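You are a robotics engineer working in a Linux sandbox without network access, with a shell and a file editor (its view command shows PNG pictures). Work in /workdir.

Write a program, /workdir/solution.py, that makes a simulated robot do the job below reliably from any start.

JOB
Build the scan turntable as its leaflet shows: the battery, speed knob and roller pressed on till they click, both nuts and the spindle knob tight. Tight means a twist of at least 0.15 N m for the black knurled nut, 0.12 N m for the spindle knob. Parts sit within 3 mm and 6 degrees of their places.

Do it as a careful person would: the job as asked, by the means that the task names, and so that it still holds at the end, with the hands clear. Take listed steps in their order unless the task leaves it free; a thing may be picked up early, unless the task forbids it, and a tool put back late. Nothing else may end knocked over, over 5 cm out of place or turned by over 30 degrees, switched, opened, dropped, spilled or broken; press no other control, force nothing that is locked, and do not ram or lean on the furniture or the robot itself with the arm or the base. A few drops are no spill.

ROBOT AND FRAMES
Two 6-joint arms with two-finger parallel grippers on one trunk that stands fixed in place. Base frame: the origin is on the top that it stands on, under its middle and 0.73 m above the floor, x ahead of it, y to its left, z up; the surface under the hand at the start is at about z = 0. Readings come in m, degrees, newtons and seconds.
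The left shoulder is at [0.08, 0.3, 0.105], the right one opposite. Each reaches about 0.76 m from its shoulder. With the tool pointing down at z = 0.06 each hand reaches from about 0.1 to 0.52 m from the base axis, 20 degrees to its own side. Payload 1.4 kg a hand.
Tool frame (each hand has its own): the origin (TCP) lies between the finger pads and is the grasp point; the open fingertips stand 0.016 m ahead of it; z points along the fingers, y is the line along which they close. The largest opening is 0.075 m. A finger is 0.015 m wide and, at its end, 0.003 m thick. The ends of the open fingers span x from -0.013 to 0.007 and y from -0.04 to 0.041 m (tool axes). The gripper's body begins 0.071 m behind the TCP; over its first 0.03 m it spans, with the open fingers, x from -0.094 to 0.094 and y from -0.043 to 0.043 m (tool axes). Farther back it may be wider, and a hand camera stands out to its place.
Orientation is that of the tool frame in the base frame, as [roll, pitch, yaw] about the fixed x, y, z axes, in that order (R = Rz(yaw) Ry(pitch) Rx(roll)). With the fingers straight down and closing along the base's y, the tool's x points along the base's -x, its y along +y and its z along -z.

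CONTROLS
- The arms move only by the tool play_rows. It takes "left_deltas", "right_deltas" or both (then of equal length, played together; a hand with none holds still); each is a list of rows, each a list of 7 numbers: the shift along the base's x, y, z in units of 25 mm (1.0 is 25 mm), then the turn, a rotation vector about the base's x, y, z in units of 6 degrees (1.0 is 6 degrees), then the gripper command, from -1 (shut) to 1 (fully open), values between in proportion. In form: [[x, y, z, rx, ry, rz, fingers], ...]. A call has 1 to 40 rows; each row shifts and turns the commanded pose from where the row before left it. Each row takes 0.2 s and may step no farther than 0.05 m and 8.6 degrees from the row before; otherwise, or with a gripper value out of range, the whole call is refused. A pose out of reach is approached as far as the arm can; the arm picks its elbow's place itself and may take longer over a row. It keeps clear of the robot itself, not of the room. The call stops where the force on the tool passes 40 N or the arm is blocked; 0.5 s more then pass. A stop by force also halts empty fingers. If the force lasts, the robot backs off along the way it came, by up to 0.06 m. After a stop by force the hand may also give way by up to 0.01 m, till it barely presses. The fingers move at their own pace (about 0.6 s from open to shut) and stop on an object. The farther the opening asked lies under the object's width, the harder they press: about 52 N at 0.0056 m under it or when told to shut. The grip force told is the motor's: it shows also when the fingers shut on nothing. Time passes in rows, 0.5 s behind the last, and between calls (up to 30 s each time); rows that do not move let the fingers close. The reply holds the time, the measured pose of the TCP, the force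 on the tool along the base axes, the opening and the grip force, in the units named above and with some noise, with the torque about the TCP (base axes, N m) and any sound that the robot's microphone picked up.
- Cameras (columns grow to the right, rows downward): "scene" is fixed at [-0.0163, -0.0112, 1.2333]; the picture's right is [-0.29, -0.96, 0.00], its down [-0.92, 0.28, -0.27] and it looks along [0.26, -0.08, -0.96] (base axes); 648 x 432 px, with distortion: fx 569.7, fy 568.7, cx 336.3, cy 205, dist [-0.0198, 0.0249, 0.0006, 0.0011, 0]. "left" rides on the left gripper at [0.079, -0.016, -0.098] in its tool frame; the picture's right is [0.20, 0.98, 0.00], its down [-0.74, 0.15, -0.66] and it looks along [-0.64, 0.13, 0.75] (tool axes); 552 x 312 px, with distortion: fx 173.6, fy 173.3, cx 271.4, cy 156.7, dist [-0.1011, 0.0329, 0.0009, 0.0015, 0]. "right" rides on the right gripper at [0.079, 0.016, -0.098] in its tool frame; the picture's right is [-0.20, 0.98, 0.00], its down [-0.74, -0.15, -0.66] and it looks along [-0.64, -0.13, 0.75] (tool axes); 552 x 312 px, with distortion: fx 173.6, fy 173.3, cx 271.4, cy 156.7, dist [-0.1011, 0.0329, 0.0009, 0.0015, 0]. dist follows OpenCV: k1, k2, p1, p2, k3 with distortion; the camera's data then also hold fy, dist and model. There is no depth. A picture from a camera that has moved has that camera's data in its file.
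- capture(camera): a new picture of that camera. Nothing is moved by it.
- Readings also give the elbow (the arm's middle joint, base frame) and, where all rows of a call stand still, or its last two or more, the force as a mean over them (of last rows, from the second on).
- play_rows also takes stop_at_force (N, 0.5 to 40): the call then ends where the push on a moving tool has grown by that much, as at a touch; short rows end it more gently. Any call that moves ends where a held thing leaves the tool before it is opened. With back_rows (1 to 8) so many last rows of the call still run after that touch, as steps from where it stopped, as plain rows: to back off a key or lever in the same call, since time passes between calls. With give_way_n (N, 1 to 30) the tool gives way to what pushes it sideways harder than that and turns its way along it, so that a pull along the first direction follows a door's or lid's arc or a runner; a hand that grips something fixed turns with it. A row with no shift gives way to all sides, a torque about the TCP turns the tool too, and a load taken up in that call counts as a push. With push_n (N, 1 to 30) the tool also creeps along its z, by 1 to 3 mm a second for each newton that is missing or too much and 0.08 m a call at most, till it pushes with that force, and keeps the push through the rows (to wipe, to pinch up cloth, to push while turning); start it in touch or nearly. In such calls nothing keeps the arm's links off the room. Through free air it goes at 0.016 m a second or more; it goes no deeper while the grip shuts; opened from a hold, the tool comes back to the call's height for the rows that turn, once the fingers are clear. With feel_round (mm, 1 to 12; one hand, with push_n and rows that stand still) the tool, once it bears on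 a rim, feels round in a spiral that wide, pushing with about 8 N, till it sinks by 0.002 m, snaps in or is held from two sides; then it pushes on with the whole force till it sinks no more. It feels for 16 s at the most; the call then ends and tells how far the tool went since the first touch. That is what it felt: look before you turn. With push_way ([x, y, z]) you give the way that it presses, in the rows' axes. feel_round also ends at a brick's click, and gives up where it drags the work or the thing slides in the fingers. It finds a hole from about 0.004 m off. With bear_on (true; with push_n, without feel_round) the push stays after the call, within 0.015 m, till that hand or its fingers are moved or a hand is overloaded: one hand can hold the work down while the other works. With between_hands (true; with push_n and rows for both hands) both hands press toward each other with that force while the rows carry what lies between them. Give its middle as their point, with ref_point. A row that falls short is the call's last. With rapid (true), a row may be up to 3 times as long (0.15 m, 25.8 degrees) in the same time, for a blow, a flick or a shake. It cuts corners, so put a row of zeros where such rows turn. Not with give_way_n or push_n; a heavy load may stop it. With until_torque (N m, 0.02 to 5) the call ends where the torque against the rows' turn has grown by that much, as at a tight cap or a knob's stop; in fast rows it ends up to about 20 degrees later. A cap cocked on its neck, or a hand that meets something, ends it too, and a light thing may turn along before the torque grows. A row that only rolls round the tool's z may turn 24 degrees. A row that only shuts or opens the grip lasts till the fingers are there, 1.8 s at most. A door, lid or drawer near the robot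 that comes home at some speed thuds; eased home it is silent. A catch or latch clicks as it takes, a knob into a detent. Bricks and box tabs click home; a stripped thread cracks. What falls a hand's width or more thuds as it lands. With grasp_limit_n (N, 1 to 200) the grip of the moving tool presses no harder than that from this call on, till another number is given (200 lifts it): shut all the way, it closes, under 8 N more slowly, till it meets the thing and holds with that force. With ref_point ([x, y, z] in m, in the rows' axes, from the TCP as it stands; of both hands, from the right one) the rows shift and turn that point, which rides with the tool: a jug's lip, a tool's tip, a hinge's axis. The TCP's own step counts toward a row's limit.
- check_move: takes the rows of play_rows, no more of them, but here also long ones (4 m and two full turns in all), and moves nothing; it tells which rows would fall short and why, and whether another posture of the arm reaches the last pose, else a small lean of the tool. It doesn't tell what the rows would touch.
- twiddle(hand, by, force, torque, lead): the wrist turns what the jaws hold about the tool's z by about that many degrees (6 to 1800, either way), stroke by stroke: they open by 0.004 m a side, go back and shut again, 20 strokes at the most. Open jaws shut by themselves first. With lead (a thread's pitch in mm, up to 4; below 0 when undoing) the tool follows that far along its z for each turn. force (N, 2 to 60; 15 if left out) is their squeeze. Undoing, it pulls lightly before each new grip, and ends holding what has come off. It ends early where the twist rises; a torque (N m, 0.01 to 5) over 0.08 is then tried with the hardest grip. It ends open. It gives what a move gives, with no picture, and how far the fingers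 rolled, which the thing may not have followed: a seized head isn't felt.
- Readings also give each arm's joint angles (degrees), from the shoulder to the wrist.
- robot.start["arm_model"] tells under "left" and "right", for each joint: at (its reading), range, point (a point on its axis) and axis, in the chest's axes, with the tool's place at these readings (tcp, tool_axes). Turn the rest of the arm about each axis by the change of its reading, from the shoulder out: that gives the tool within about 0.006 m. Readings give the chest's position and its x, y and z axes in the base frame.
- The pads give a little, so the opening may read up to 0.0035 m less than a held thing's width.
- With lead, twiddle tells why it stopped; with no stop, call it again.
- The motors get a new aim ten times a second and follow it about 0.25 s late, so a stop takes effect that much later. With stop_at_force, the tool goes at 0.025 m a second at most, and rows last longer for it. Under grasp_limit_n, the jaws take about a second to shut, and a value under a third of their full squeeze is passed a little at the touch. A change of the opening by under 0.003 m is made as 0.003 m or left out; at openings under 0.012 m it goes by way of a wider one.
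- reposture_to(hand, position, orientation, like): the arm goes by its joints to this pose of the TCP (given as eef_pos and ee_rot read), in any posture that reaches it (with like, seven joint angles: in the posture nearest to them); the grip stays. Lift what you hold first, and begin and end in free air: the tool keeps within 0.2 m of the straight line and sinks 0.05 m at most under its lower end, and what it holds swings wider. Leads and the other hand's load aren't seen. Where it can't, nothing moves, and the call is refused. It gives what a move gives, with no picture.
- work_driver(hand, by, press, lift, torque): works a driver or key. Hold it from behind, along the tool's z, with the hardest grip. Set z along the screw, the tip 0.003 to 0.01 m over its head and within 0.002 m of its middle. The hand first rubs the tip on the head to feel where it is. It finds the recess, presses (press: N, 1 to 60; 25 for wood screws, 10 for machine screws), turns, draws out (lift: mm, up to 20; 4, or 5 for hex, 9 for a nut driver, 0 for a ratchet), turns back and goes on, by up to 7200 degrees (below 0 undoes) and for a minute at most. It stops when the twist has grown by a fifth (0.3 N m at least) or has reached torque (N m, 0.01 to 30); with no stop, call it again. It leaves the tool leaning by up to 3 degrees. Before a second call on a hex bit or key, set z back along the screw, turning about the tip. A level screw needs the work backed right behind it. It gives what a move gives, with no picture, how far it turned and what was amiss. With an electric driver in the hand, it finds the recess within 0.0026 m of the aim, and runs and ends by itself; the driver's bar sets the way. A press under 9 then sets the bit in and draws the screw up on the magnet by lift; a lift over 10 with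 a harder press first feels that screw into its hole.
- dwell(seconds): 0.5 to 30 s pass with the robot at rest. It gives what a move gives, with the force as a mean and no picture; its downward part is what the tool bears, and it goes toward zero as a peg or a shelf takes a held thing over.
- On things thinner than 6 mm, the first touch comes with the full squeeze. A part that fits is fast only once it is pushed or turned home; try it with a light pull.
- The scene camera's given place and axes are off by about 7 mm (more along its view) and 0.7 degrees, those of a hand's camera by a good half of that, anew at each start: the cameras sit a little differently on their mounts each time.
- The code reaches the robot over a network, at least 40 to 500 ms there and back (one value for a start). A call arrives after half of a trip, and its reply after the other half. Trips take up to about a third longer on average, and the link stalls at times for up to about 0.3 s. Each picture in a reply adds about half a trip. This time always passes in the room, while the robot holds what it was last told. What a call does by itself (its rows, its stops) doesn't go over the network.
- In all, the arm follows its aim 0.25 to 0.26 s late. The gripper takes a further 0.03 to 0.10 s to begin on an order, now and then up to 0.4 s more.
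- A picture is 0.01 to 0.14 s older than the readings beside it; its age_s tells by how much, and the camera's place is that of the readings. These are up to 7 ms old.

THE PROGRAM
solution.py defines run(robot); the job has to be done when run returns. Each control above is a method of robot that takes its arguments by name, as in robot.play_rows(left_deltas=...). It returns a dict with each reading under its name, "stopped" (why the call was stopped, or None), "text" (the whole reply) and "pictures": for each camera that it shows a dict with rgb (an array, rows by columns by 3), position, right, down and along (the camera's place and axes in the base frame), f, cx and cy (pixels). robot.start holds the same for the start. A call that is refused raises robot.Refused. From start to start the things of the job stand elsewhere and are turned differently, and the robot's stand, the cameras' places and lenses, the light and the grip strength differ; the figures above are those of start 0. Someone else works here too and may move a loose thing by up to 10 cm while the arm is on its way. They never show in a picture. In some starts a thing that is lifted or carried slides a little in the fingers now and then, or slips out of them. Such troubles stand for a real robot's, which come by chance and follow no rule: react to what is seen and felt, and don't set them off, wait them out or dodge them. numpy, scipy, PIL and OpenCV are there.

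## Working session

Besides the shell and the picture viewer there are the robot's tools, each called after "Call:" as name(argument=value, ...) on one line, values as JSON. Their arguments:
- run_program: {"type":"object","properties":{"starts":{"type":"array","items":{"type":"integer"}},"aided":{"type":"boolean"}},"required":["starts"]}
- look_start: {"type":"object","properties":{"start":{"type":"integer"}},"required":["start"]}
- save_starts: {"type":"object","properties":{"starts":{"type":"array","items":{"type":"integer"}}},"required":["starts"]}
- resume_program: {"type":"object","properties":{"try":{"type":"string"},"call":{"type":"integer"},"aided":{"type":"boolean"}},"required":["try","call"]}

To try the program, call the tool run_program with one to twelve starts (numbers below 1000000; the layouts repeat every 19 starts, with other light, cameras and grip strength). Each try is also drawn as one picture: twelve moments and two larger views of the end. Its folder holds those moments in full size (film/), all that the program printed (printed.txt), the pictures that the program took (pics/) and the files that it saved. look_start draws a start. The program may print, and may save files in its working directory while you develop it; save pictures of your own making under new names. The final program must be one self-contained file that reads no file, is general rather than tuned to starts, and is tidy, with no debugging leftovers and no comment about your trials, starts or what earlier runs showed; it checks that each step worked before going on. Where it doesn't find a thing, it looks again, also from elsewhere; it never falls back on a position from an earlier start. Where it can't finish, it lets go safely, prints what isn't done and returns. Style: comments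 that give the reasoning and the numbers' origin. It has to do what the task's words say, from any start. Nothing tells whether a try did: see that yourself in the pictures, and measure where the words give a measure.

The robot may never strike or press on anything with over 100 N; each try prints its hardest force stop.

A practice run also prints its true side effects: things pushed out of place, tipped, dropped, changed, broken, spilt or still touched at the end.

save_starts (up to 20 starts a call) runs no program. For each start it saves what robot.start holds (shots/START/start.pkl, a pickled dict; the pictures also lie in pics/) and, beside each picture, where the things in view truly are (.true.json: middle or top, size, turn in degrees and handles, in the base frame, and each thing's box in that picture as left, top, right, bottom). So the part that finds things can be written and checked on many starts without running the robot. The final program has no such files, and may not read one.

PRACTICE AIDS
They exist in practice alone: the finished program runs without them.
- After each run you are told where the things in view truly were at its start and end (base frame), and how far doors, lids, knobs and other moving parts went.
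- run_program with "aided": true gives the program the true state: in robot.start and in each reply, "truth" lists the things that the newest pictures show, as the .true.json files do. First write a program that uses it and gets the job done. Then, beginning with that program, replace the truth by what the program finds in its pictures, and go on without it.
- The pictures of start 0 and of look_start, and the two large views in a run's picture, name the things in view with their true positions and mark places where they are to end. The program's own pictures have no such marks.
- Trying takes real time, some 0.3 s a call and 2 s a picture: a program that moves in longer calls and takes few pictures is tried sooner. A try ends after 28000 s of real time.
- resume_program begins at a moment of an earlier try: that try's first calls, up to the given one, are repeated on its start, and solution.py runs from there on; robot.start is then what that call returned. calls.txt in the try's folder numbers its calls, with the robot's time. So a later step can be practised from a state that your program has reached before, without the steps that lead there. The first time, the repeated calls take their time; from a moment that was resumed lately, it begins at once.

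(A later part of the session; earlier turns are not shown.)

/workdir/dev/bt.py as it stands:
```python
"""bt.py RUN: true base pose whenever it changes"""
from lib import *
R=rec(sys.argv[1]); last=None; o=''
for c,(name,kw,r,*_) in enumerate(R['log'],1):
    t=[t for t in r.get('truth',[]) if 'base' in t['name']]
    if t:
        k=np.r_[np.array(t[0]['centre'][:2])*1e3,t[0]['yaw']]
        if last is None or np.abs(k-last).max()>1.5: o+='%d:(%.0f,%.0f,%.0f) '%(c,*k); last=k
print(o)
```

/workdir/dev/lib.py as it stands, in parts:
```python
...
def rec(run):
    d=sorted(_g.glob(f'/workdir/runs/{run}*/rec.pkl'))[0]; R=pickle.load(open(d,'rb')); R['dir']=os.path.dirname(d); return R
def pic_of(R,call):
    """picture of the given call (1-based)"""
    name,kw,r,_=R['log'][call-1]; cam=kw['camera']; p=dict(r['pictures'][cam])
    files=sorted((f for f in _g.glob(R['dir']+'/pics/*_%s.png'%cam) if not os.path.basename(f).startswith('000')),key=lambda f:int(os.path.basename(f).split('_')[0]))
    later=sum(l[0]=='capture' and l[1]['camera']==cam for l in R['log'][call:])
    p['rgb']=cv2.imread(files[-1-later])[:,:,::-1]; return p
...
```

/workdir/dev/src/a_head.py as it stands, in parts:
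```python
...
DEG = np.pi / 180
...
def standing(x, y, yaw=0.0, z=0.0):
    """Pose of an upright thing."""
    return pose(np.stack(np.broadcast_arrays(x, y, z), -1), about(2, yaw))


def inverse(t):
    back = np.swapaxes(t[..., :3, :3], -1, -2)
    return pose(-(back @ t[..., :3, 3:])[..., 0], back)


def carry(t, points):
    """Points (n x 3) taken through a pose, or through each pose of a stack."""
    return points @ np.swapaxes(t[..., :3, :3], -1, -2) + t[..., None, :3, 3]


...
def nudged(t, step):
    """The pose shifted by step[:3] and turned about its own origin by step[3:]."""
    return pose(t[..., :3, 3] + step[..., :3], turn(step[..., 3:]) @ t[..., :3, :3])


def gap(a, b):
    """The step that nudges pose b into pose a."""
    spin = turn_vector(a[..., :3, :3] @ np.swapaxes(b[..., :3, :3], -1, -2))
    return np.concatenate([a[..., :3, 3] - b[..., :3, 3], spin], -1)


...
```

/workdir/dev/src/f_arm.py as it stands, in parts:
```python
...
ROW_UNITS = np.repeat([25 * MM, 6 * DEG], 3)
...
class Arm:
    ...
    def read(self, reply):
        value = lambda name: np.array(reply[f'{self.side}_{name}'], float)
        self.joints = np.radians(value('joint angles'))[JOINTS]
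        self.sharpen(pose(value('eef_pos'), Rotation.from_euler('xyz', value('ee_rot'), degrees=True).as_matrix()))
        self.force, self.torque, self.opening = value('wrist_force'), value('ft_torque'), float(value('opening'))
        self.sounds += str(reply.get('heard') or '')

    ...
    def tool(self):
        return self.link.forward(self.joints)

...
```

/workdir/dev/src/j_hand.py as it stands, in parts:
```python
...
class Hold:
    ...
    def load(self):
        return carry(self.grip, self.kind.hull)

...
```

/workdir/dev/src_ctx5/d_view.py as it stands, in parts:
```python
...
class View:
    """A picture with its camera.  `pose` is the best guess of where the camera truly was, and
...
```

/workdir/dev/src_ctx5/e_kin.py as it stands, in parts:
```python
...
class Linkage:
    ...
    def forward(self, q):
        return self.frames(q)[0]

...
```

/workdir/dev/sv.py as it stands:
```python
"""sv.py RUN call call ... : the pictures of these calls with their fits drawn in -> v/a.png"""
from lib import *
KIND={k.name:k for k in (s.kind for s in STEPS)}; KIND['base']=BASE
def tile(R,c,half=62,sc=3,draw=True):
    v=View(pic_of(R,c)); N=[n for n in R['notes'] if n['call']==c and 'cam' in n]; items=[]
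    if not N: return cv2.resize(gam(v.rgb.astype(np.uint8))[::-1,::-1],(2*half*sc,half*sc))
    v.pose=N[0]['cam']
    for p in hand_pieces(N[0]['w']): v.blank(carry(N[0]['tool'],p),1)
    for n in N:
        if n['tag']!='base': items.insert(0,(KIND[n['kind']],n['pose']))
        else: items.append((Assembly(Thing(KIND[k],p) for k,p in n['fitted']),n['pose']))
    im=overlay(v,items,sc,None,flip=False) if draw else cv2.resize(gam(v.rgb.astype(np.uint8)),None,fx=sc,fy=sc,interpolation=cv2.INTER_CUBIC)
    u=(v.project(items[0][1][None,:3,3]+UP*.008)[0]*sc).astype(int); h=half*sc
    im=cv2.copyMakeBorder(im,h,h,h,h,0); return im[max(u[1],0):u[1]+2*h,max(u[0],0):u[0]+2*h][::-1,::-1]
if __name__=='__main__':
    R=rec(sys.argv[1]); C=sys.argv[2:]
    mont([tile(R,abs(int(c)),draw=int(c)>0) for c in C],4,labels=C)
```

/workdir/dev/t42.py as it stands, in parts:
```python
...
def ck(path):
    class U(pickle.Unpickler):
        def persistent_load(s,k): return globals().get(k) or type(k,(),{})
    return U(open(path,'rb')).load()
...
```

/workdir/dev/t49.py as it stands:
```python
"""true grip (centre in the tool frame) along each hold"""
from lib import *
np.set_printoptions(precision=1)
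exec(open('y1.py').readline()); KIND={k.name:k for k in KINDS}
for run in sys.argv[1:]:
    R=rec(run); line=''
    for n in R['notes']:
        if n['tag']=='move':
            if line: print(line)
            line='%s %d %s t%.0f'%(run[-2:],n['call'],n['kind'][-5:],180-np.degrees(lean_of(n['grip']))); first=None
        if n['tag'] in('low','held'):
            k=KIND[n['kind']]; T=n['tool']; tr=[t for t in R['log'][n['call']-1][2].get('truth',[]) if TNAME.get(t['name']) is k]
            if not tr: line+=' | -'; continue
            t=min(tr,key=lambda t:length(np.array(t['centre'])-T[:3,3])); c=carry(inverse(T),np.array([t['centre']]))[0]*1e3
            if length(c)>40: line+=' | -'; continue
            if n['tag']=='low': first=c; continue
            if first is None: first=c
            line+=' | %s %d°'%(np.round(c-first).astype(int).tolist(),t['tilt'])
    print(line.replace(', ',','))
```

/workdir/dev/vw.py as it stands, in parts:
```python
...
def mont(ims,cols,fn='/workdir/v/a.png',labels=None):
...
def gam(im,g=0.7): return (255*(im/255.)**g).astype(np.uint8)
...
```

View /workdir/runs/027_start12/film.png

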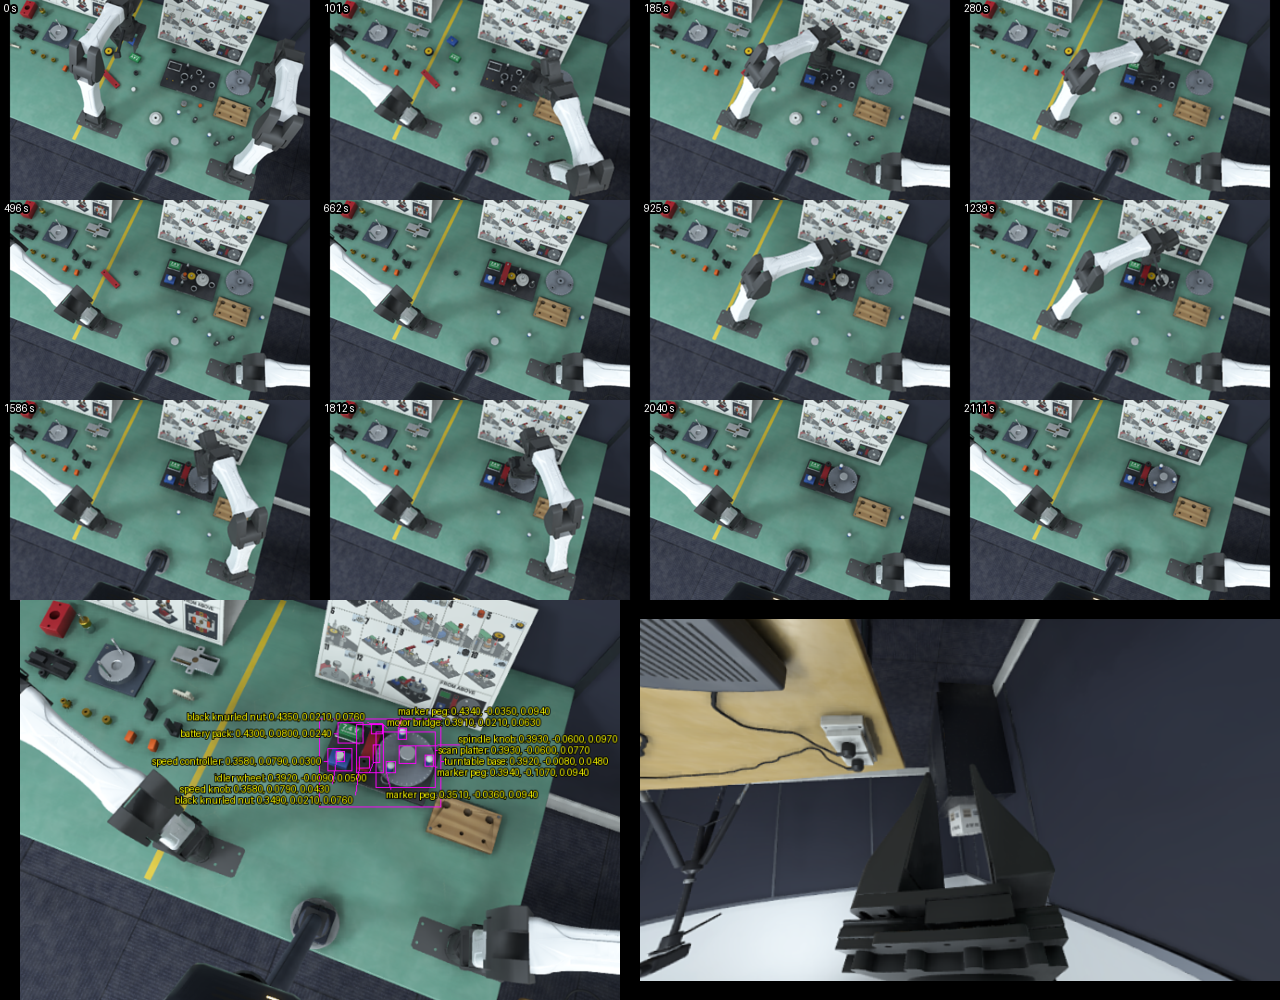

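```bash
cd /workdir/dev; python sh.py 027_start12 592 720 move ident low held base peck setback 2>&1 | grep -v "ident.*peg" | cut -c1-130 | head -48; python t49.py 027_start12 2>&1 | tail -12 | cut -c1-200
```

```text
592 base 0.81 701 [397.3  -8.9   0.4] [ -0.   -0.1 -87.7]
595 move spindle knob right 2.2 None tilt 18 [105.4 -37.8  -0. ]
597 ident  knob 0.82 >  knob s1.44 m0.94 [105.8 -39.5   5. ] d [ 0.4 -1.7  5. ]
599 low 0.77 [105.8 -39.3   3.9] lean 0.3 d [-0.   0.2 -1.1] [0.1 0.1 0. ]
602 held 0.66/0.65 [103.9 -44.   17.7] lean 0.2 d [-0.3 -0.3 -0.1] [0.1 0.  0. ] w 31.6
604 base 0.80 1434 [397.1  -9.3  -0.1] [ -0.1  -0.1 -88. ]
606 held 0.88/0.88 [397.9 -63.6 104.4] lean 0.9 d [-0.3 -0.5 -0. ] [ 0.1  0.1 -0.1] w 31.6
606 base 0.79 1297 [397.2  -9.3   0.4] [  0.1  -0.2 -88. ]
607 peck [0. 0.] [  1.5   0.6 101.3] h 101.3 [1.8 1.5 0.7]
608 peck [-4.6 -4.6] [-5.1 -4.6 98.2] h 98.2 [1.5 0.9 7.9]
609 peck [ 0.4 -0.6] [-0.  -0.5 96.3] h 95.5 [1.5 0.2 4.9]
610 peck [-0.1  0.1] [-0.3  0.2 96.7] h 96.6 [1.7 1.6 7. ]
611 peck [-0.   0.3] [-0.4  0.2 96.7] h 96.8 [4.  1.3 6.4]
612 peck [ 0.6 -0.3] [-0.4  0.5 97. ] h 97.1 [1.7 1.6 6.8]
613 peck [ 1.1 -0.8] [ 0.  -0.2 96.8] h 96.8 [1.7 1.4 5.7]
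614 peck [ 1.3 -1. ] [ 0.3 -0.4 97.3] h 97.4 [2.  1.1 5.4]
615 peck [ 1.5 -1. ] [ 0.9 -1.  98.1] h 98.1 [1.6 2.  6. ]
616 peck [-2.6  1.2] [-1.8  1.2 99. ] h 98.9 [1.9 1.  6.6]
619 held 0.62/0.61 [103.7 -42.1  24.5] lean 0.4 d [ 0.5 -0.4  0.4] [0.3 0.2 0.1] w 31.6
621 base 0.81 1424 [397.   -9.3  -0.3] [ -0.1  -0.2 -88.1]
623 held 0.87/0.81 [398.  -64.1 104.9] lean 0.4 d [-0.8 -0.5 -0.1] [ 0.2 -0.2  0. ] w 31.6
623 base 0.81 1307 [396.7  -9.1   0.4] [  0.1  -0.1 -88. ]
624 peck [0. 0.] [  0.5   0.5 102.1] h 102.2 [2.5 1.4 0.6]
625 peck [-4.6 -4.6] [-4.9 -5.  99.1] h 99.1 [0.6 1.2 6.9]
626 peck [ 0.6 -0.8] [ 0.7 -0.7 97.2] h 95.9 [2.  1.5 6.8]
627 peck [-0.1 -0.1] [-0.4  0.4 98.2] h 97.7 [0.7 1.2 7.3]
628 peck [ 0.6 -1.3] [ 0.5 -0.5 97.4] h 96.3 [2.6 0.3 7.9]
629 peck [ 0.9 -1.6] [-0.3 -1.  97.6] h 96.7 [0.7 0.6 7.2]
630 peck [ 1.5 -1.7] [ 0.7 -0.8 97.8] h 96.9 [1.8 1.2 7.5]
631 peck [ 1.7 -2.4] [ 0.8 -1.1 97.6] h 96.8 [1.5 1.3 7.8]
632 peck [ 1.6 -2.2] [ 3.  -4.1 99.6] h 98.9 [0.8 0.1 7.8]
633 peck [-0.8  1.2] [ 0.4 -0.4 97.9] h 97.0 [1.4 1.1 7.2]
634 peck [ 1.7 -2.4] [ 0.4 -0.8 98.2] h 97.3 [1.9 2.4 5.2]
635 peck [ 1.7 -2.4] [ 1.8 -3.6 99.5] h 98.5 [1.5 0.9 7.4]
636 peck [-0.8  1.2] [-1.5  2.2 99.4] h 98.3 [2.  0.8 9. ]
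637 peck [ 2.5 -1.8] [ 2.1 -3.3 99.9] h 98.7 [1.2 0.3 6.9]
638 peck [ 3.  -1.5] [  2.1  -1.7 100.1] h 98.9 [0.1 0.3 7. ]
639 peck [-1.8  0.4] [-1.1  0.6 99. ] h 97.7 [1.4 0.6 8. ]
640 peck [-1.8  0.4] [-0.8  0.9 99.2] h 97.6 [1.  0.6 7. ]
641 peck [ 0.1 -3.2] [  0.9  -3.3 100.4] h 98.8 [1.1 0.7 8.6]
642 setback the spindle knob does not go into its place
645 held 0.62/0.50 [103.9 -40.4  20. ] lean 0.2 d [-0.3  0.1  0.8] [0.1 0.2 0. ] w 31.6
657 move spindle knob right 2.7 None tilt 18 [106.8 -40.1   0. ]
659 ident  knob 1.00 >  knob s1.40 m0.92 [108.6 -43.9   4.9] d [ 1.8 -3.8  4.9]
661 low 0.80 [110.  -43.4   3.2] lean 0.3 d [ 1.3  0.5 -1.7] [0.1 0.2 0. ]
664 held 0.68/0.69 [107.  -47.2  17.1] lean 0.3 d [-0.1 -0.4  0.3] [0.3 0.2 0. ] w 31.8
666 base 0.81 1593 [397.6  -9.9  -0.2] [ -0.1  -0.2 -88. ]
668 held 0.93/0.93 [398.9 -63.5 103.4] lean 0.9 d [-0.2 -0.2 -0.2] [ 0.   0.2 -0.1] w 31.8
12 263  post t24 | [0, -2, -1] 0° | [-2, -2, -2] 1°
12 288  post t10 | [-1, 0, 1] 0° | [1, 0, -1] 1°
12 310 ridge t12 | [0, 0, 0] 1° | [-2, 2, 0] 1°
12 333 nut t12 | - | - | -
12 451 nut t24 | - | - | -
12 572 atter t18 | [0, 2, 0] 2° | [0, 0, 0] 1°
12 595  knob t18 | [0, 3, 1] 1° | [-2, 6, -1] 1° | [0, 2, 0] 3° | [-2, 5, 0] 2° | [3, 3, 0] 8°
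12 657  knob t18 | - | - | - | - | - | -
12 718  knob t18 | - | - | - | - | -
12 853 r peg t18 | [0, 1, 0] 2° | [0, 4, 0] 1°
12 876 r peg t12 | [1, 0, 0] 2° | [-1, -2, -1] 2°
12 902 r peg t10 | [0,1,-1] 1° | [2,0,-2] 0°
```

```bash
cd /workdir/dev; python - <<'E'
from lib import *
for run,a,b in (('027_start12',595,642),('027_start12',718,760),('027_start0',622,720),('027_start5',678,715)):
    R=rec(run); out=[]; B=None
    for n in R['notes']:
        if n['tag'] in('peck','stroke') and a<=n['call']<=b:
            T=R['log'][n['call']-1][2]['truth']; k=[x for x in T if x['name']=='spindle knob']; bb=[x for x in T if 'base' in x['name']]
            if bb: B=standing(*bb[0]['centre'][:2],bb[0]['yaw']*DEG)
            if k and B is not None:
                k=k[0]; o=carry(inverse(B),np.array([k['centre']]))[0]*1e3-[52,0,0]
                out.append('%d%s(%.0f,%.0f)z%.0f/%.1f t%d'%(n['call'],n['tag'][0],o[0],o[1],k['centre'][2]*1e3,n['at'][2]*1e3,k['tilt'])); S=k
    print(run,' '.join(out[:45]))
print(S)
R=rec('027_start12'); ims=[]
for run,c in (('027_start12',597),('027_start12',599),('027_start12',602),('027_start12',606),('027_start0',629),('027_start5',685),('027_start12',875),('027_start12',592)):
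    R=rec(run); c=min((i for i,l in enumerate(R['log'],1) if l[0]=='capture' and l[1]['camera']!='scene'),key=lambda i:abs(i-c))
    v=View(pic_of(R,c)); im=gam(v.rgb.astype(np.uint8))[::-1,::-1]
    ims.append(cv2.resize(im[115:245, 215:345],None,fx=3,fy=3,interpolation=cv2.INTER_CUBIC))
mont(ims,4)
E
```

```text
027_start12 607p(1,1)z107/101.3 t1 608p(-4,-4)z104/98.2 t2 609p(0,0)z103/96.3 t0 610p(0,0)z103/96.7 t0 611p(0,0)z103/96.7 t0 612p(0,0)z103/97.0 t1 613p(0,0)z103/96.8 t0 614p(0,0)z103/97.3 t2 615p(0,0)z104/98.1 t5 616p(-2,2)z105/99.0 t5 624p(0,2)z107/102.1 t3 625p(-6,-4)z104/99.1 t4 626p(0,0)z103/97.2 t0 627p(0,0)z103/98.2 t3 628p(0,0)z103/97.4 t0 629p(0,0)z103/97.6 t0 630p(0,-1)z103/97.8 t0 631p(0,-1)z103/97.6 t1 632p(3,-4)z104/99.6 t0 633p(0,0)z103/97.9 t0 634p(0,-1)z103/98.2 t1 635p(2,-4)z104/99.5 t1 636p(-1,2)z104/99.4 t0 637p(3,-4)z105/99.9 t3 638p(3,-3)z105/100.1 t3 639p(0,0)z104/99.0 t4 640p(0,0)z104/99.2 t5 641p(2,-4)z105/100.4 t5
027_start12 
027_start0 637p(1,4)z105/100.8 t0 638p(-4,5)z104/99.5 t3 639p(0,0)z103/97.9 t0 640p(1,3)z104/99.0 t7 641p(0,0)z103/97.7 t0 642p(0,0)z103/97.7 t0 643p(-0,-1)z103/97.7 t1 644p(-0,-1)z103/97.6 t0 645p(-0,-1)z103/97.7 t0 646p(-0,-1)z103/97.8 t1 654p(-1,1)z109/103.7 t0 655p(-5,2)z104/98.1 t1 656p(0,0)z103/96.9 t0 657p(0,0)z103/97.0 t0 658p(0,0)z103/97.2 t0 659p(0,0)z103/97.3 t0 660p(0,0)z103/97.3 t0 661p(-0,-3)z104/98.8 t1 662p(0,0)z103/97.2 t0 663p(0,0)z103/97.0 t0 664p(3,1)z104/99.0 t1 665p(0,0)z103/97.2 t0 666p(0,0)z103/97.3 t0 667p(0,0)z103/97.2 t0 668p(0,3)z104/99.1 t0 669p(3,-2)z104/99.2 t4 670p(-0,-3)z105/99.6 t4 671p(0,0)z103/97.2 t0 699p(-1,2)z107/102.2 t0 700p(-8,-2)z104/99.2 t1 701p(-2,3)z104/98.1 t7 702p(0,0)z103/96.8 t0 705s(0,0)z102/8.1 t0
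027_start5 
{'name': 'spindle knob', 'centre': [0.411, -0.275, 0.102], 'size': [0.034, 0.034, 0.015], 'yaw': -95.0, 'tilt': 0, 'foot_top_z': [0.095, 0.11]}
```

View /workdir/v/a.png

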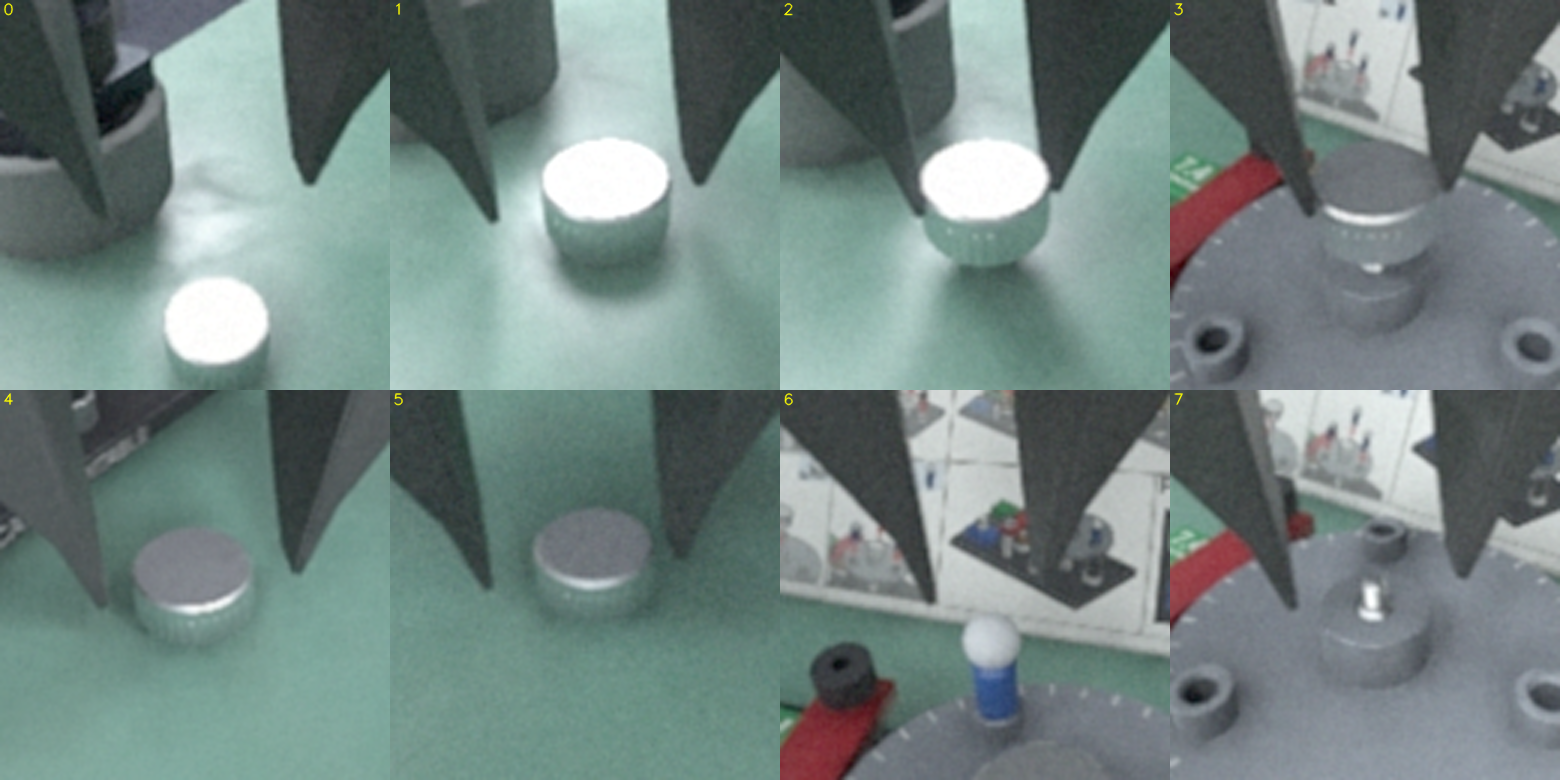

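```bash
cd /workdir/dev; python bt.py 027_start5; python bt.py 027_start0;  python bt.py 027_start12; python sh.py 027_start5 678 732 move ident low held peck stroke setback stock 2>&1 | grep -v "ident.*peg" | cut -c1-170 | head -30; python sh.py 027_start0 699 735 stroke setback | cut -c1-150; python - <<'E'
from lib import *
import glob,json
for f in sorted(glob.glob('/workdir/shots/*/pics/*.true.json'))[:60]:
    for t in json.load(open(f))['things']:
        if t['name']=='spindle knob': print(t['centre'],t['size'],t['foot_top_z']); break
    else: continue
    break
R=rec('027_start5')
for c in range(690,733):
    r=R['log'][c-1][2]; k=[x for x in r.get('truth',[]) if x['name']=='spindle knob']
    if k: print(c,k[0]['centre'],k[0]['tilt'],r.get('right_opening'),end=' | ')
E
```

```text
1:(407,-45,-90) 556:(409,-43,-90) 602:(411,-42,-91) 615:(413,-41,-91) 640:(416,-40,-92) 649:(419,-38,-93) 
1:(411,-223,-89) 797:(409,-223,-89) 
1:(396,-8,-88) 680:(393,-8,-89) 
680 stock pos52(324,498) Skn183(204,70) Skn44(602,419) kno37(387,440) mot34(241,512) pos1(295,436) dru25(482,491) peg187(218,-362) peg185(189,-110) rol34(237,456) pos30(3
681 move spindle knob right 1.6 None tilt 12 [204.5  70.3   4.3]
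683 ident  knob 1.83 >  knob s1.92 m0.94 [203.8  65.5   7.1] d [-0.7 -4.7  2.8]
686 low 0.85 [205.3  64.2   6.1] lean 0.2 d [ 1.6 -1.4 -1. ] [-0.3  0.1 -0. ]
689 low 0.84 [206.2  64.4   5.9] lean 0.5 d [ 0.9  0.3 -0.2] [-0.3  0.3 -0. ]
692 held 0.85/0.83 [206.1  63.9  15.9] lean 1.6 d [-0.3 -0.  -0.6] [-0.2  0.2 -0. ] w 32.0
696 held 0.73/0.76 [411.6 -91.  101.6] lean 1.7 d [-0.1  0.4 -0.2] [-0.1  0.3 -0.1] w 32.0
697 peck [0. 0.] [ -1.6  -0.3 100.5] h 100.6 [3.5 2.6 0.5]
698 peck [-4.6  4.6] [-2.7  4.2 99.1] h 99.2 [1.7 0.9 5.4]
699 peck [-0.7 -0.6] [-1.3  0.4 98.7] h 97.4 [2.5 1.5 6.1]
700 peck [-1.1 -1. ] [-1.5 -0.8 99. ] h 97.3 [1.8 1.4 6. ]
701 peck [-0.6 -1.2] [-0.9 -0.8 98.7] h 96.9 [0.4 0.9 4.4]
702 peck [-1.4 -2.2] [-2.2 -3.2 98.2] h 96.4 [2.1 1.9 5.4]
703 peck [ 0.4 -0.8] [ 5.3  3.3 97.2] h 95.5 [0.8 0.1 3.1]
704 peck [ 0.7 -0.4] [ 0.8 -0.3 96.7] h 95.2 [1.8 0.6 3. ]
707 stroke None T 0.08 r -69 [-2.5 -1.9  5. ] [-1.  -3.2  5. ] w 32.0
712 setback stopped in row 1 (right hand): the held thing left the tool; the commanded pose is now the measured one
726 setback the spindle knob is not on its thread
731 stock pos52(324,498) kno37(387,440) mot34(241,512) pos1(295,436) dru25(482,491) peg187(218,-362) peg185(189,-110) rol34(237,456) pos30(301,410) peg89(378,-413) Skn45(
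731 setback no grip takes the spindle knob to its place
732 stock pos52(324,498) kno37(387,440) mot34(241,512) pos1(295,436) dru25(482,491) peg187(218,-362) peg185(189,-110) rol34(237,456) pos30(301,410) peg89(378,-413) Skn45(
732 setback no grip takes the spindle knob to its place
705 stroke None T 0.09 r -70 [0.1 1.4 8.8] [-0.8 -0.8  8.1] w 31.6
709 setback stopped in row 4 (right hand): the held thing left the tool; the commanded pose is now the measured one
722 stroke None T 0.06 r -70 [-1.6 -0.6  6.8] [2.1 1.9 7.7] w 31.8
727 stroke None T 0.02 r -70 [-0.3 -0.1  7.7] [2.1 2.  7.1] w 31.9
732 stroke None T 0.07 r -70 [ 0.  -1.3  9.8] [2.4 2.2 6.8] w 32.1
```

```bash
cd /workdir/dev; python sh.py 027_start8 63 143 2>&1 | cut -c1-200 | grep -v "^[0-9]* ident" | head -40; python - <<'E'
from lib import *
R=rec('027_start8')
for c,(name,kw,r,*_) in enumerate(R['log'],1):
    if name=='play_rows' and ('out of reach' in r['text'] or r['stopped']): print(c,list(kw),len(list(kw.values())[0]),r['left_joint angles'],[l for l in r['text'].splitlines() if 'reach' in l or 'stopped' in l])
for n in R['notes']:
    if n['tag']=='setback': print(n['call'],[l.strip() for l in n['tb'].splitlines() if 'File' in l and 'line' in l][1:] and [l.split(' in ')[-1] for l in n['tb'].splitlines() if 'File' in l])
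E
```

```text
63 base 0.87 617 [440.7 -63.7  -0.7] [ -0.3   0.2 -89.8]
63 inspect 0.92/0.92 231 [ 0.6 -0.5  1. ] [-0.2  0.6  0.6]
65 stock bri86(129,-110) pla65(18,88) idl65(484,264) dru191(416,118) rol97(247,-16) bat180(296,241) dru27(486,438) nut59(298,369) nut46(207,338) nut88(154,14) nut83(238,-141) peg88(258,-55) peg87(230,
66 move battery left 2.2 None tilt 24 [296.1 241.3   0.4]
71 low 0.80 [296.2 237.4  -0.7] lean 0.1 d [0.4 0.8 0.8] [0.3 0.1 0.1]
74 held 0.91/0.91 [295.2 238.9  12.8] lean 0.7 d [ 0.1  1.7 -0.1] [-0.9  0.   0. ] w 51.0
76 base 0.27 472 [440.5 -50.7  -2.4] [  0.    0.6 -94.5]
76 setback the base is not where it was
79 held 0.99/0.99 [289.5 238.9  16.6] lean 1.5 d [-0.2 -0.7  0.7] [ 0.8 -0.2 -0.2] w 51.0
90 stock bri86(129,-110) pla65(18,88) dru191(416,118) rol97(247,-16) dru27(486,438) nut59(298,369) nut46(207,338) peg88(258,-55) peg87(230,-206) Skn34(656,375) nut66(55,-31) pla87(444,-273) Skn90(511,
91 move battery left 2.8 None tilt 10 [299.3 236.3   0. ]
93 setback the battery is not where it was seen
98 stock bri86(129,-110) pla65(18,88) dru191(416,118) rol97(247,-16) dru27(486,438) nut59(298,369) nut46(207,338) peg88(258,-55) peg87(230,-206) Skn34(656,375) pla87(444,-273) Skn90(511,-405) mot179(3
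135 setback out of reach
140 stock bri192(128,-111) pla65(18,88) dru191(416,118) rol197(245,-16) dru27(486,438) nut59(298,369) nut46(207,338) peg187(257,-55) peg194(234,-208) Skn34(656,375) pla187(446,-277) Skn191(513,-409) m
143 setback out of reach
135 ['left_deltas'] 25 [65.0, -28.8, 0.0, 129.9, 82.0, 89.9, -30.8] ["left hand out of reach, approached as far as the arm can: row 22 (row 22: the arm would meet the robot's body; short by 0.006 m and 3.0 degrees)"]
143 ['left_deltas'] 13 [74.3, -49.6, 0.0, 125.4, 85.4, 88.5, -31.4] ["left hand out of reach, approached as far as the arm can: row 9 (row 9: the arm would meet the robot's body; short by 0.003 m and 1.0 degrees)"]
76 ['persist', '<lambda>', 'advance', 'fit', 'insert', 'sight_base']
93 ['persist', '<lambda>', 'advance', 'pick']
135 ['persist', '<lambda>', 'advance', 'survey', 'peer', 'travel', 'cross', 'follow']
143 ['persist', '<lambda>', 'advance', 'survey', 'peer', 'travel', 'cross', 'follow']
```

```bash
cd /workdir/dev; python sh.py 027_start8 66 143 ident 2>&1 | grep -i "tery" | cut -c1-150;  python - <<'E'
from lib import *
from sv import tile
R=rec('027_start8'); ims=[]
for c in (76,93):
    v=View(pic_of(R,c)); ims.append(cv2.resize(gam(v.rgb.astype(np.uint8))[::-1,::-1],None,fx=1.4,fy=1.4,interpolation=cv2.INTER_CUBIC))
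R=rec('027_start5')
for c in (696,731):
    v=View(pic_of(R,c)); im=gam(v.rgb.astype(np.uint8)); im=im[::-1,::-1] if c==696 else cv2.resize(im[60:216,250:526],(552,312),interpolation=cv2.INTER_CUBIC); ims.append(cv2.resize(im,None,fx=1.4,fy=1.4,interpolation=cv2.INTER_CUBIC))
mont(ims,2)
E
python sh.py 027_start5 500 660 stroke base | cut -c1-120 | head -40
```

```text
68 ident ttery 1.80 > ttery s1.74 m0.94 [295.8 236.6  -1.5] d [-0.2 -4.7 -1.8]
93 ident ttery 1.00 > ttery s0.79 m0.52 [303.6 226.1  -5.1] d [  4.3 -10.2  -5.1]
93 ident ttery 0.16 > ttery s0.79 m0.52 [303.6 226.1  -5.3] d [ 5.7 -8.7 -5.3]
500 stroke stopped in row 3 (ri T -0.10 r 56 [-0.9 -0.2  1.9] [ 0.2  0.4 -0.3] w 20.2
502 stroke None T 0.29 r 52 [0.9 2.1 6.9] [ 0.4  1.1 -1.4] w 20.2
519 base 0.76 1204 [406.9 -45.4  -0.1] [ -0.    0.  -90.1]
521 base 0.72 1334 [406.5 -45.6   1.3] [  0.    0.4 -90. ]
525 base 0.70 1300 [406.1 -45.    0.5] [ -0.    0.6 -90. ]
527 stroke None T 0.06 r -70 [-3.5 -1.6  3.8] [-0.3 -0.3  3.6] w 20.2
534 stroke None T 0.05 r -70 [0.5 1.  7. ] [-0.3  1.1  3.9] w 20.7
540 stroke None T 0.04 r -70 [ 0.1 -0.1  7.1] [-1.3 -2.3 -1.6] w 20.5
545 stroke None T 0.02 r -70 [-3.  -3.6  5.9] [-0.2 -0.5  2.2] w 20.2
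551 stroke None T 0.05 r -70 [-2.1 -2.4  5.5] [-0.7  1.4  2.9] w 20.7
554 base 0.73 1475 [407.8 -43.9   1.6] [  0.    0.2 -90.3]
558 stroke None T 0.03 r -70 [-2.7 -3.7  4.7] [-0.6 -0.4  1.9] w 20.2
567 stroke None T 0.07 r -70 [-1.8 -2.8  3.1] [-0.2 -1.6 -5.4] w 20.7
575 stroke None T 0.07 r -70 [-1.9 -3.2  4.2] [ 0.3 -0.9 -0.5] w 20.2
584 stroke None T 0.03 r -70 [-2.  -1.6  5.5] [0.  0.5 5.4] w 20.7
593 stroke None T 0.06 r -70 [-1.6 -0.5  7.1] [-0.   1.1  5.3] w 20.2
596 base 0.73 1432 [409.4 -43.2   1.2] [ -0.1   0.3 -90.6]
604 stroke None T 0.04 r -70 [-3.4 -2.1  4.8] [ 1.6  2.5 -0.2] w 20.0
612 stroke None T 0.02 r -70 [-2.2 -2.4  3.5] [ 0.1  0.1 -1.2] w 20.7
617 stroke None T 0.02 r -70 [-1.2 -1.3  6.4] [-0.7  1.9  1.3] w 20.2
626 stroke None T 0.06 r -70 [-1.2 -1.2  4.1] [-1.  -0.6 -6.4] w 20.7
635 stroke None T 0.04 r -70 [2.1 2.3 9.6] [-2.6 -0.4 -3.2] w 20.5
638 base 0.73 1367 [412.1 -41.3   1.9] [ -0.1   0.2 -91.2]
642 stroke None T 0.05 r -70 [3.6 2.7 9.1] [-0.   5.1 -1.4] w 20.7
651 stroke stopped in row 12 (r T -0.06 r 11 [-0.3 -0.4 -0.4] [-7.2  8.7  3.2] w 20.2
653 stroke None T 0.32 r 6 [ 0.7 -0.7  5.8] [-5.4  6.8  0.5] w 20.0
```

View /workdir/v/a.png

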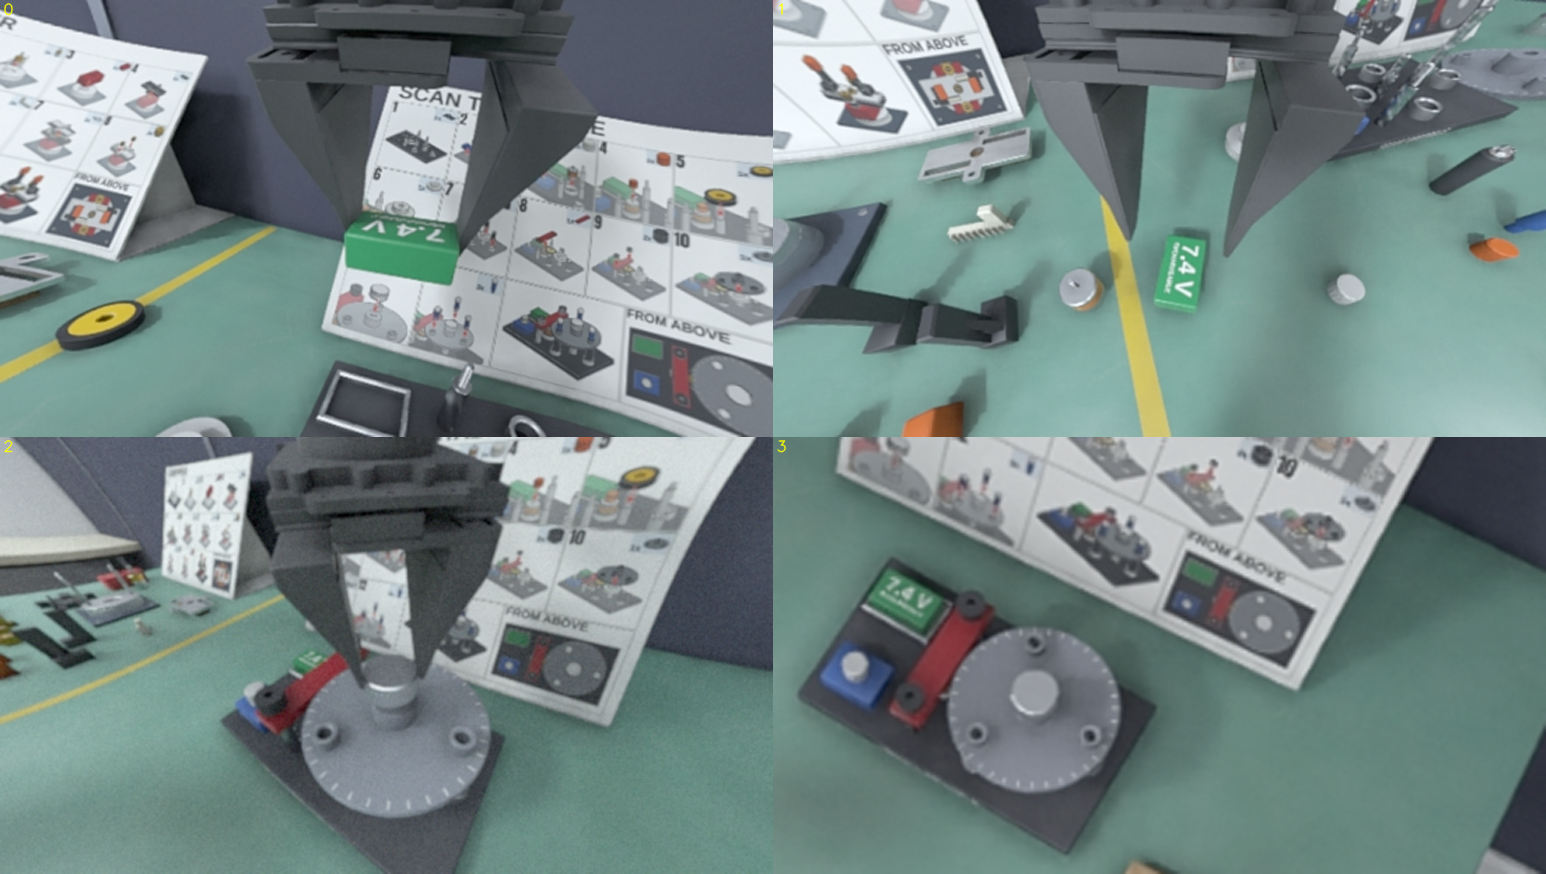

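```bash
cd /workdir/dev; python - <<'E'
from lib import *
from t42 import ck
R=rec('027_start5'); np.set_printoptions(precision=1,suppress=True)
J=ck(R['dir']+'/ck_505.pkl'); a=J.arms[1]; last=None
P=a.command
n=[n for n in R['notes'] if n['tag']=='held' and n['call']<=526][-1]; grip=inverse(n['tool'])@n['pose']
for c in range(506,654):
    name,kw,r,*_=R['log'][c-1]
    if name!='play_rows' or 'right_deltas' not in kw: continue
    for row in kw['right_deltas']: P=nudged(P,np.array(row[:6])*ROW_UNITS)
    a.read(r); b=[x for x in r['truth'] if 'base' in x['name']]; b=(b[0]['centre'][:2],b[0]['yaw']) if b else None
    if 551<=c<=570 or 617<=c<=650:
        print(c,len(kw['right_deltas']),'w%.0f'%(a.opening*1e3),(a.tool@grip)[:3,3]*1e3,'cmd',gap(P,a.motors.forward(a.joints))[:3]*1e3,'q',np.degrees(a.joints).round(),'F',a.force,b if b!=last else '')
    last=b
    if r['stopped']: P=a.motors.forward(a.joints)
E
```

```text
551 28 w21 [451.4 -15.5  70.9] cmd [-11.4  -5.1 -29.5] q [ 38.  46.  45.  77. 105.  64.] F [-2.1 -2.4  5.5] 
552 3 w21 [452.8 -16.5  72.8] cmd [-2.3  0.9 -1.9] q [ 37.  46.  45.  77. 105.  64.] F [-2.2 -1.1  0.6] 
553 31 w38 [453.2 -14.6  73.2] cmd [-4.7 -2.4 -4. ] q [ 35.  50.  38.  84.  72. -71.] F [2.4 2.4 0.8] 
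555 1 w38 [451.9 -12.9  73.4] cmd [-3.5 -1.9 -3.2] q [ 35.  50.  38.  84.  72. -71.] F [-5.8 -3.7 -2.8] 
556 1 w20 [449.6 -13.4  73.3] cmd [-1.4 -1.4 -3.1] q [ 35.  50.  38.  83.  72. -70.] F [-11.6  -8.3  -0.2] ([0.409, -0.043], -90.0)
557 6 w20 [450.2 -12.6  71.9] cmd [ -8.1  -6.3 -33.3] q [ 35.  50.  37.  84.  72. -69.] F [-0.7 -1.6  8. ] 
558 28 w20 [451.2 -14.5  71.1] cmd [ -9.8  -4.8 -28.9] q [ 38.  47.  43.  78. 105.  65.] F [-2.7 -3.7  4.7] 
559 3 w20 [452.4 -15.   73.5] cmd [-2.   0.3 -2.5] q [ 38.  47.  43.  78. 105.  65.] F [2.2 1.3 2.2] 
560 31 w38 [456.4 -11.4  73.4] cmd [-6.2 -4.3 -3.5] q [ 35.  51.  37.  83.  72. -71.] F [-3.8 -1.7 -2.4] 
561 1 w38 [448.7 -16.5  65.6] cmd [-5.9 -3.4  8.6] q [ 35.  51.  38.  84.  72. -71.] F [2.9 1.5 0.8] 
562 1 w38 [453.2 -12.8  74.6] cmd [-5.1 -3.1  8.8] q [ 35.  50.  38.  83.  72. -71.] F [-0.3 -0.7 -0.6] 
563 1 w38 [455.6 -11.5  78.5] cmd [-9.2 -5.2 -5.9] q [ 35.  50.  37.  84.  72. -71.] F [0.7 0.2 0.4] 
564 1 w38 [448.6 -15.8  65.6] cmd [-7.3 -4.6 -0.5] q [ 35.  51.  38.  84.  72. -71.] F [3.  1.  1.1] 
565 1 w21 [449.6 -15.3  65.8] cmd [-8.3 -5.1 -0.8] q [ 35.  51.  38.  84.  72. -71.] F [-11.1  -7.9   0.4] 
566 6 w21 [450.4 -14.3  63.9] cmd [-11.9 -11.1 -32.7] q [ 35.  51.  38.  83.  72. -71.] F [ 0.1 -0.3  9.7] 
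567 28 w21 [450.  -14.8  63.8] cmd [-14.3  -7.9 -22.3] q [ 38.  48.  44.  78. 105.  65.] F [-1.8 -2.8  3.1] 
568 2 w21 [451.1 -14.7  65.2] cmd [-7.  -3.3 -2.4] q [ 38.  48.  44.  78. 105.  65.] F [ 0.9 -0.4 -0.9] 
569 32 w38 [454.4 -12.1  73.4] cmd [-9.5 -6.6 -4.6] q [ 35.  51.  37.  84.  72. -71.] F [-0.4 -0.3  0.2] 
570 1 w38 [448.4 -16.2  64.9] cmd [-8.5 -5.4  7.7] q [ 35.  51.  39.  84.  72. -71.] F [4.4 3.2 1. ] 
617 28 w20 [455.3 -13.8  70. ] cmd [-16.3  -8.3 -29.1] q [ 38.  47.  43.  77. 106.  65.] F [-1.2 -1.3  6.4] 
618 3 w20 [457.2 -13.2  72.5] cmd [-7.  -4.2 -1. ] q [ 38.  47.  43.  77. 106.  65.] F [5.9 4.8 4.2] 
619 31 w38 [453.7 -13.1  72.9] cmd [-6.4 -5.4 -4.1] q [ 35.  50.  37.  84.  72. -71.] F [-2.4 -0.7 -1.7] 
620 1 w38 [455.8 -12.3  70.7] cmd [-8.7 -5.8 -4. ] q [ 35.  51.  37.  83.  72. -71.] F [-6.  -3.6 -3.6] 
621 1 w38 [451.5 -13.3  65.1] cmd [-7.9 -6.9 -0.7] q [ 35.  51.  37.  84.  72. -71.] F [-2.9 -1.4 -1.6] 
622 2 w38 [457.6 -11.6  73.8] cmd [-9.  -7.8  4.2] q [ 35.  51.  36.  84.  72. -71.] F [-3.5 -2.7 -2. ] 
623 1 w38 [450.1 -16.4  64.8] cmd [-7.8 -5.9  3.2] q [ 35.  51.  38.  84.  72. -71.] F [4.3 3.2 1.7] 
624 1 w21 [454.4 -15.1  65.1] cmd [-11.7  -7.1   2.7] q [ 35.  51.  38.  83.  72. -71.] F [1.6 1.2 0.1] 
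625 7 w21 [455.7 -15.2  62.7] cmd [-13.1 -12.6 -33.8] q [ 35.  51.  39.  82.  72. -72.] F [ 2.3  2.8 10.2] 
626 28 w21 [452.8 -13.5  62.2] cmd [-16.3 -10.6 -25.3] q [ 38.  48.  44.  77. 105.  65.] F [-1.2 -1.2  4.1] 
627 3 w21 [454.8 -14.   63.7] cmd [-9.1 -4.6 -3.9] q [ 38.  47.  45.  76. 105.  65.] F [1.3 2.  0.5] 
628 31 w38 [451.9 -17.5  68.3] cmd [-6.9 -2.7 -3.5] q [ 35.  50.  38.  84.  72. -71.] F [-4.1 -2.6 -3. ] 
629 1 w38 [455.7 -11.7  69.4] cmd [-10.8  -2.6  -3.2] q [ 35.  51.  36.  83.  72. -71.] F [-1.9 -2.  -1.3] 
630 1 w38 [451.1 -15.3  64.7] cmd [-9.6 -3.6  6.3] q [ 35.  51.  38.  84.  72. -71.] F [0.8 0.6 1.1] 
631 2 w38 [456.9 -12.3  73.7] cmd [-7.7 -1.4  4.4] q [ 35.  51.  36.  84.  72. -71.] F [-5.  -3.3 -3.1] 
632 2 w38 [450.2 -15.5  67.3] cmd [-9.6 -4.5  0.4] q [ 35.  51.  38.  84.  72. -71.] F [-3.6 -2.4 -2.6] 
633 1 w20 [453.8 -13.8  68.1] cmd [-12.9  -6.   -0.6] q [ 35.  51.  38.  83.  72. -71.] F [1.7 0.7 1. ] 
634 6 w20 [454.4 -13.4  65.8] cmd [-14.4 -10.9 -33.8] q [ 35.  51.  38.  83.  72. -71.] F [ 1.5  1.8 10.8] 
635 28 w20 [453.  -12.   65.4] cmd [-17.8 -11.  -28.9] q [ 38.  48.  43.  77. 105.  65.] F [2.1 2.3 9.6] 
636 3 w20 [454.3 -12.   67.4] cmd [-9.7 -4.1 -4.4] q [ 38.  47.  44.  77. 105.  65.] F [4.1 4.3 5.4] 
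637 31 w39 [448.9 -16.8  64.5] cmd [-5.4 -2.6  0.2] q [ 35.  51.  38.  84.  72. -71.] F [3.1 1.7 1.6] 
639 2 w39 [456.1 -12.4  70.1] cmd [-8.2 -7.3 -5.2] q [ 35.  51.  37.  83.  72. -70.] F [-1.4 -1.  -1.6] 
640 1 w21 [457.5  -9.5  70.3] cmd [ -9.6 -10.   -5.4] q [ 35.  52.  35.  83.  72. -69.] F [-3.  -1.5  1.9] ([0.416, -0.04], -92.0)
641 6 w21 [457.5  -9.2  68.2] cmd [-13.  -12.7 -34.6] q [ 35.  52.  36.  83.  72. -68.] F [-0.9  0.5  8. ] 
642 28 w21 [461.4 -13.2  68. ] cmd [-22.5  -8.3 -31.4] q [ 38.  49.  41.  78. 107.  66.] F [3.6 2.7 9.1] 
643 3 w21 [462.6 -13.7  69.4] cmd [-9.6 -3.6 -3.8] q [ 38.  49.  41.  78. 107.  66.] F [2.2 0.3 1.7] 
644 32 w39 [461.5  -9.1  69.6] cmd [-14.2  -8.1  -5. ] q [ 35.  52.  35.  83.  72. -70.] F [-5.6 -3.6 -2.1] 
645 1 w39 [463.4  -6.5  71.1] cmd [-16.3  -9.9  -4.4] q [ 35.  52.  34.  83.  72. -70.] F [-4.9 -3.4 -2.6] 
646 1 w39 [459.7  -8.9  65.1] cmd [-16.2 -10.2  -2.1] q [ 35.  53.  35.  83.  72. -70.] F [1.5 0.5 1. ] 
647 1 w39 [460.2  -9.7  65.7] cmd [-13.3  -7.2  10.1] q [ 35.  53.  35.  83.  72. -70.] F [-4.1 -1.6 -2.1] 
648 1 w39 [464.5  -4.4  75.9] cmd [-16.7 -11.5   1.4] q [ 35.  52.  33.  83.  72. -70.] F [2.6 2.8 1.3] 
649 1 w20 [459.8  -6.4  73.4] cmd [-12.5  -9.6   4.1] q [ 35.  52.  34.  83.  71. -70.] F [1.2 0.8 0.5] ([0.419, -0.038], -93.0)
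650 7 w20 [459.9  -5.8  71. ] cmd [-14.6  -8.8 -31.1] q [ 35.  52.  35.  83.  71. -70.] F [-0.2  0.6  6.6] 
```

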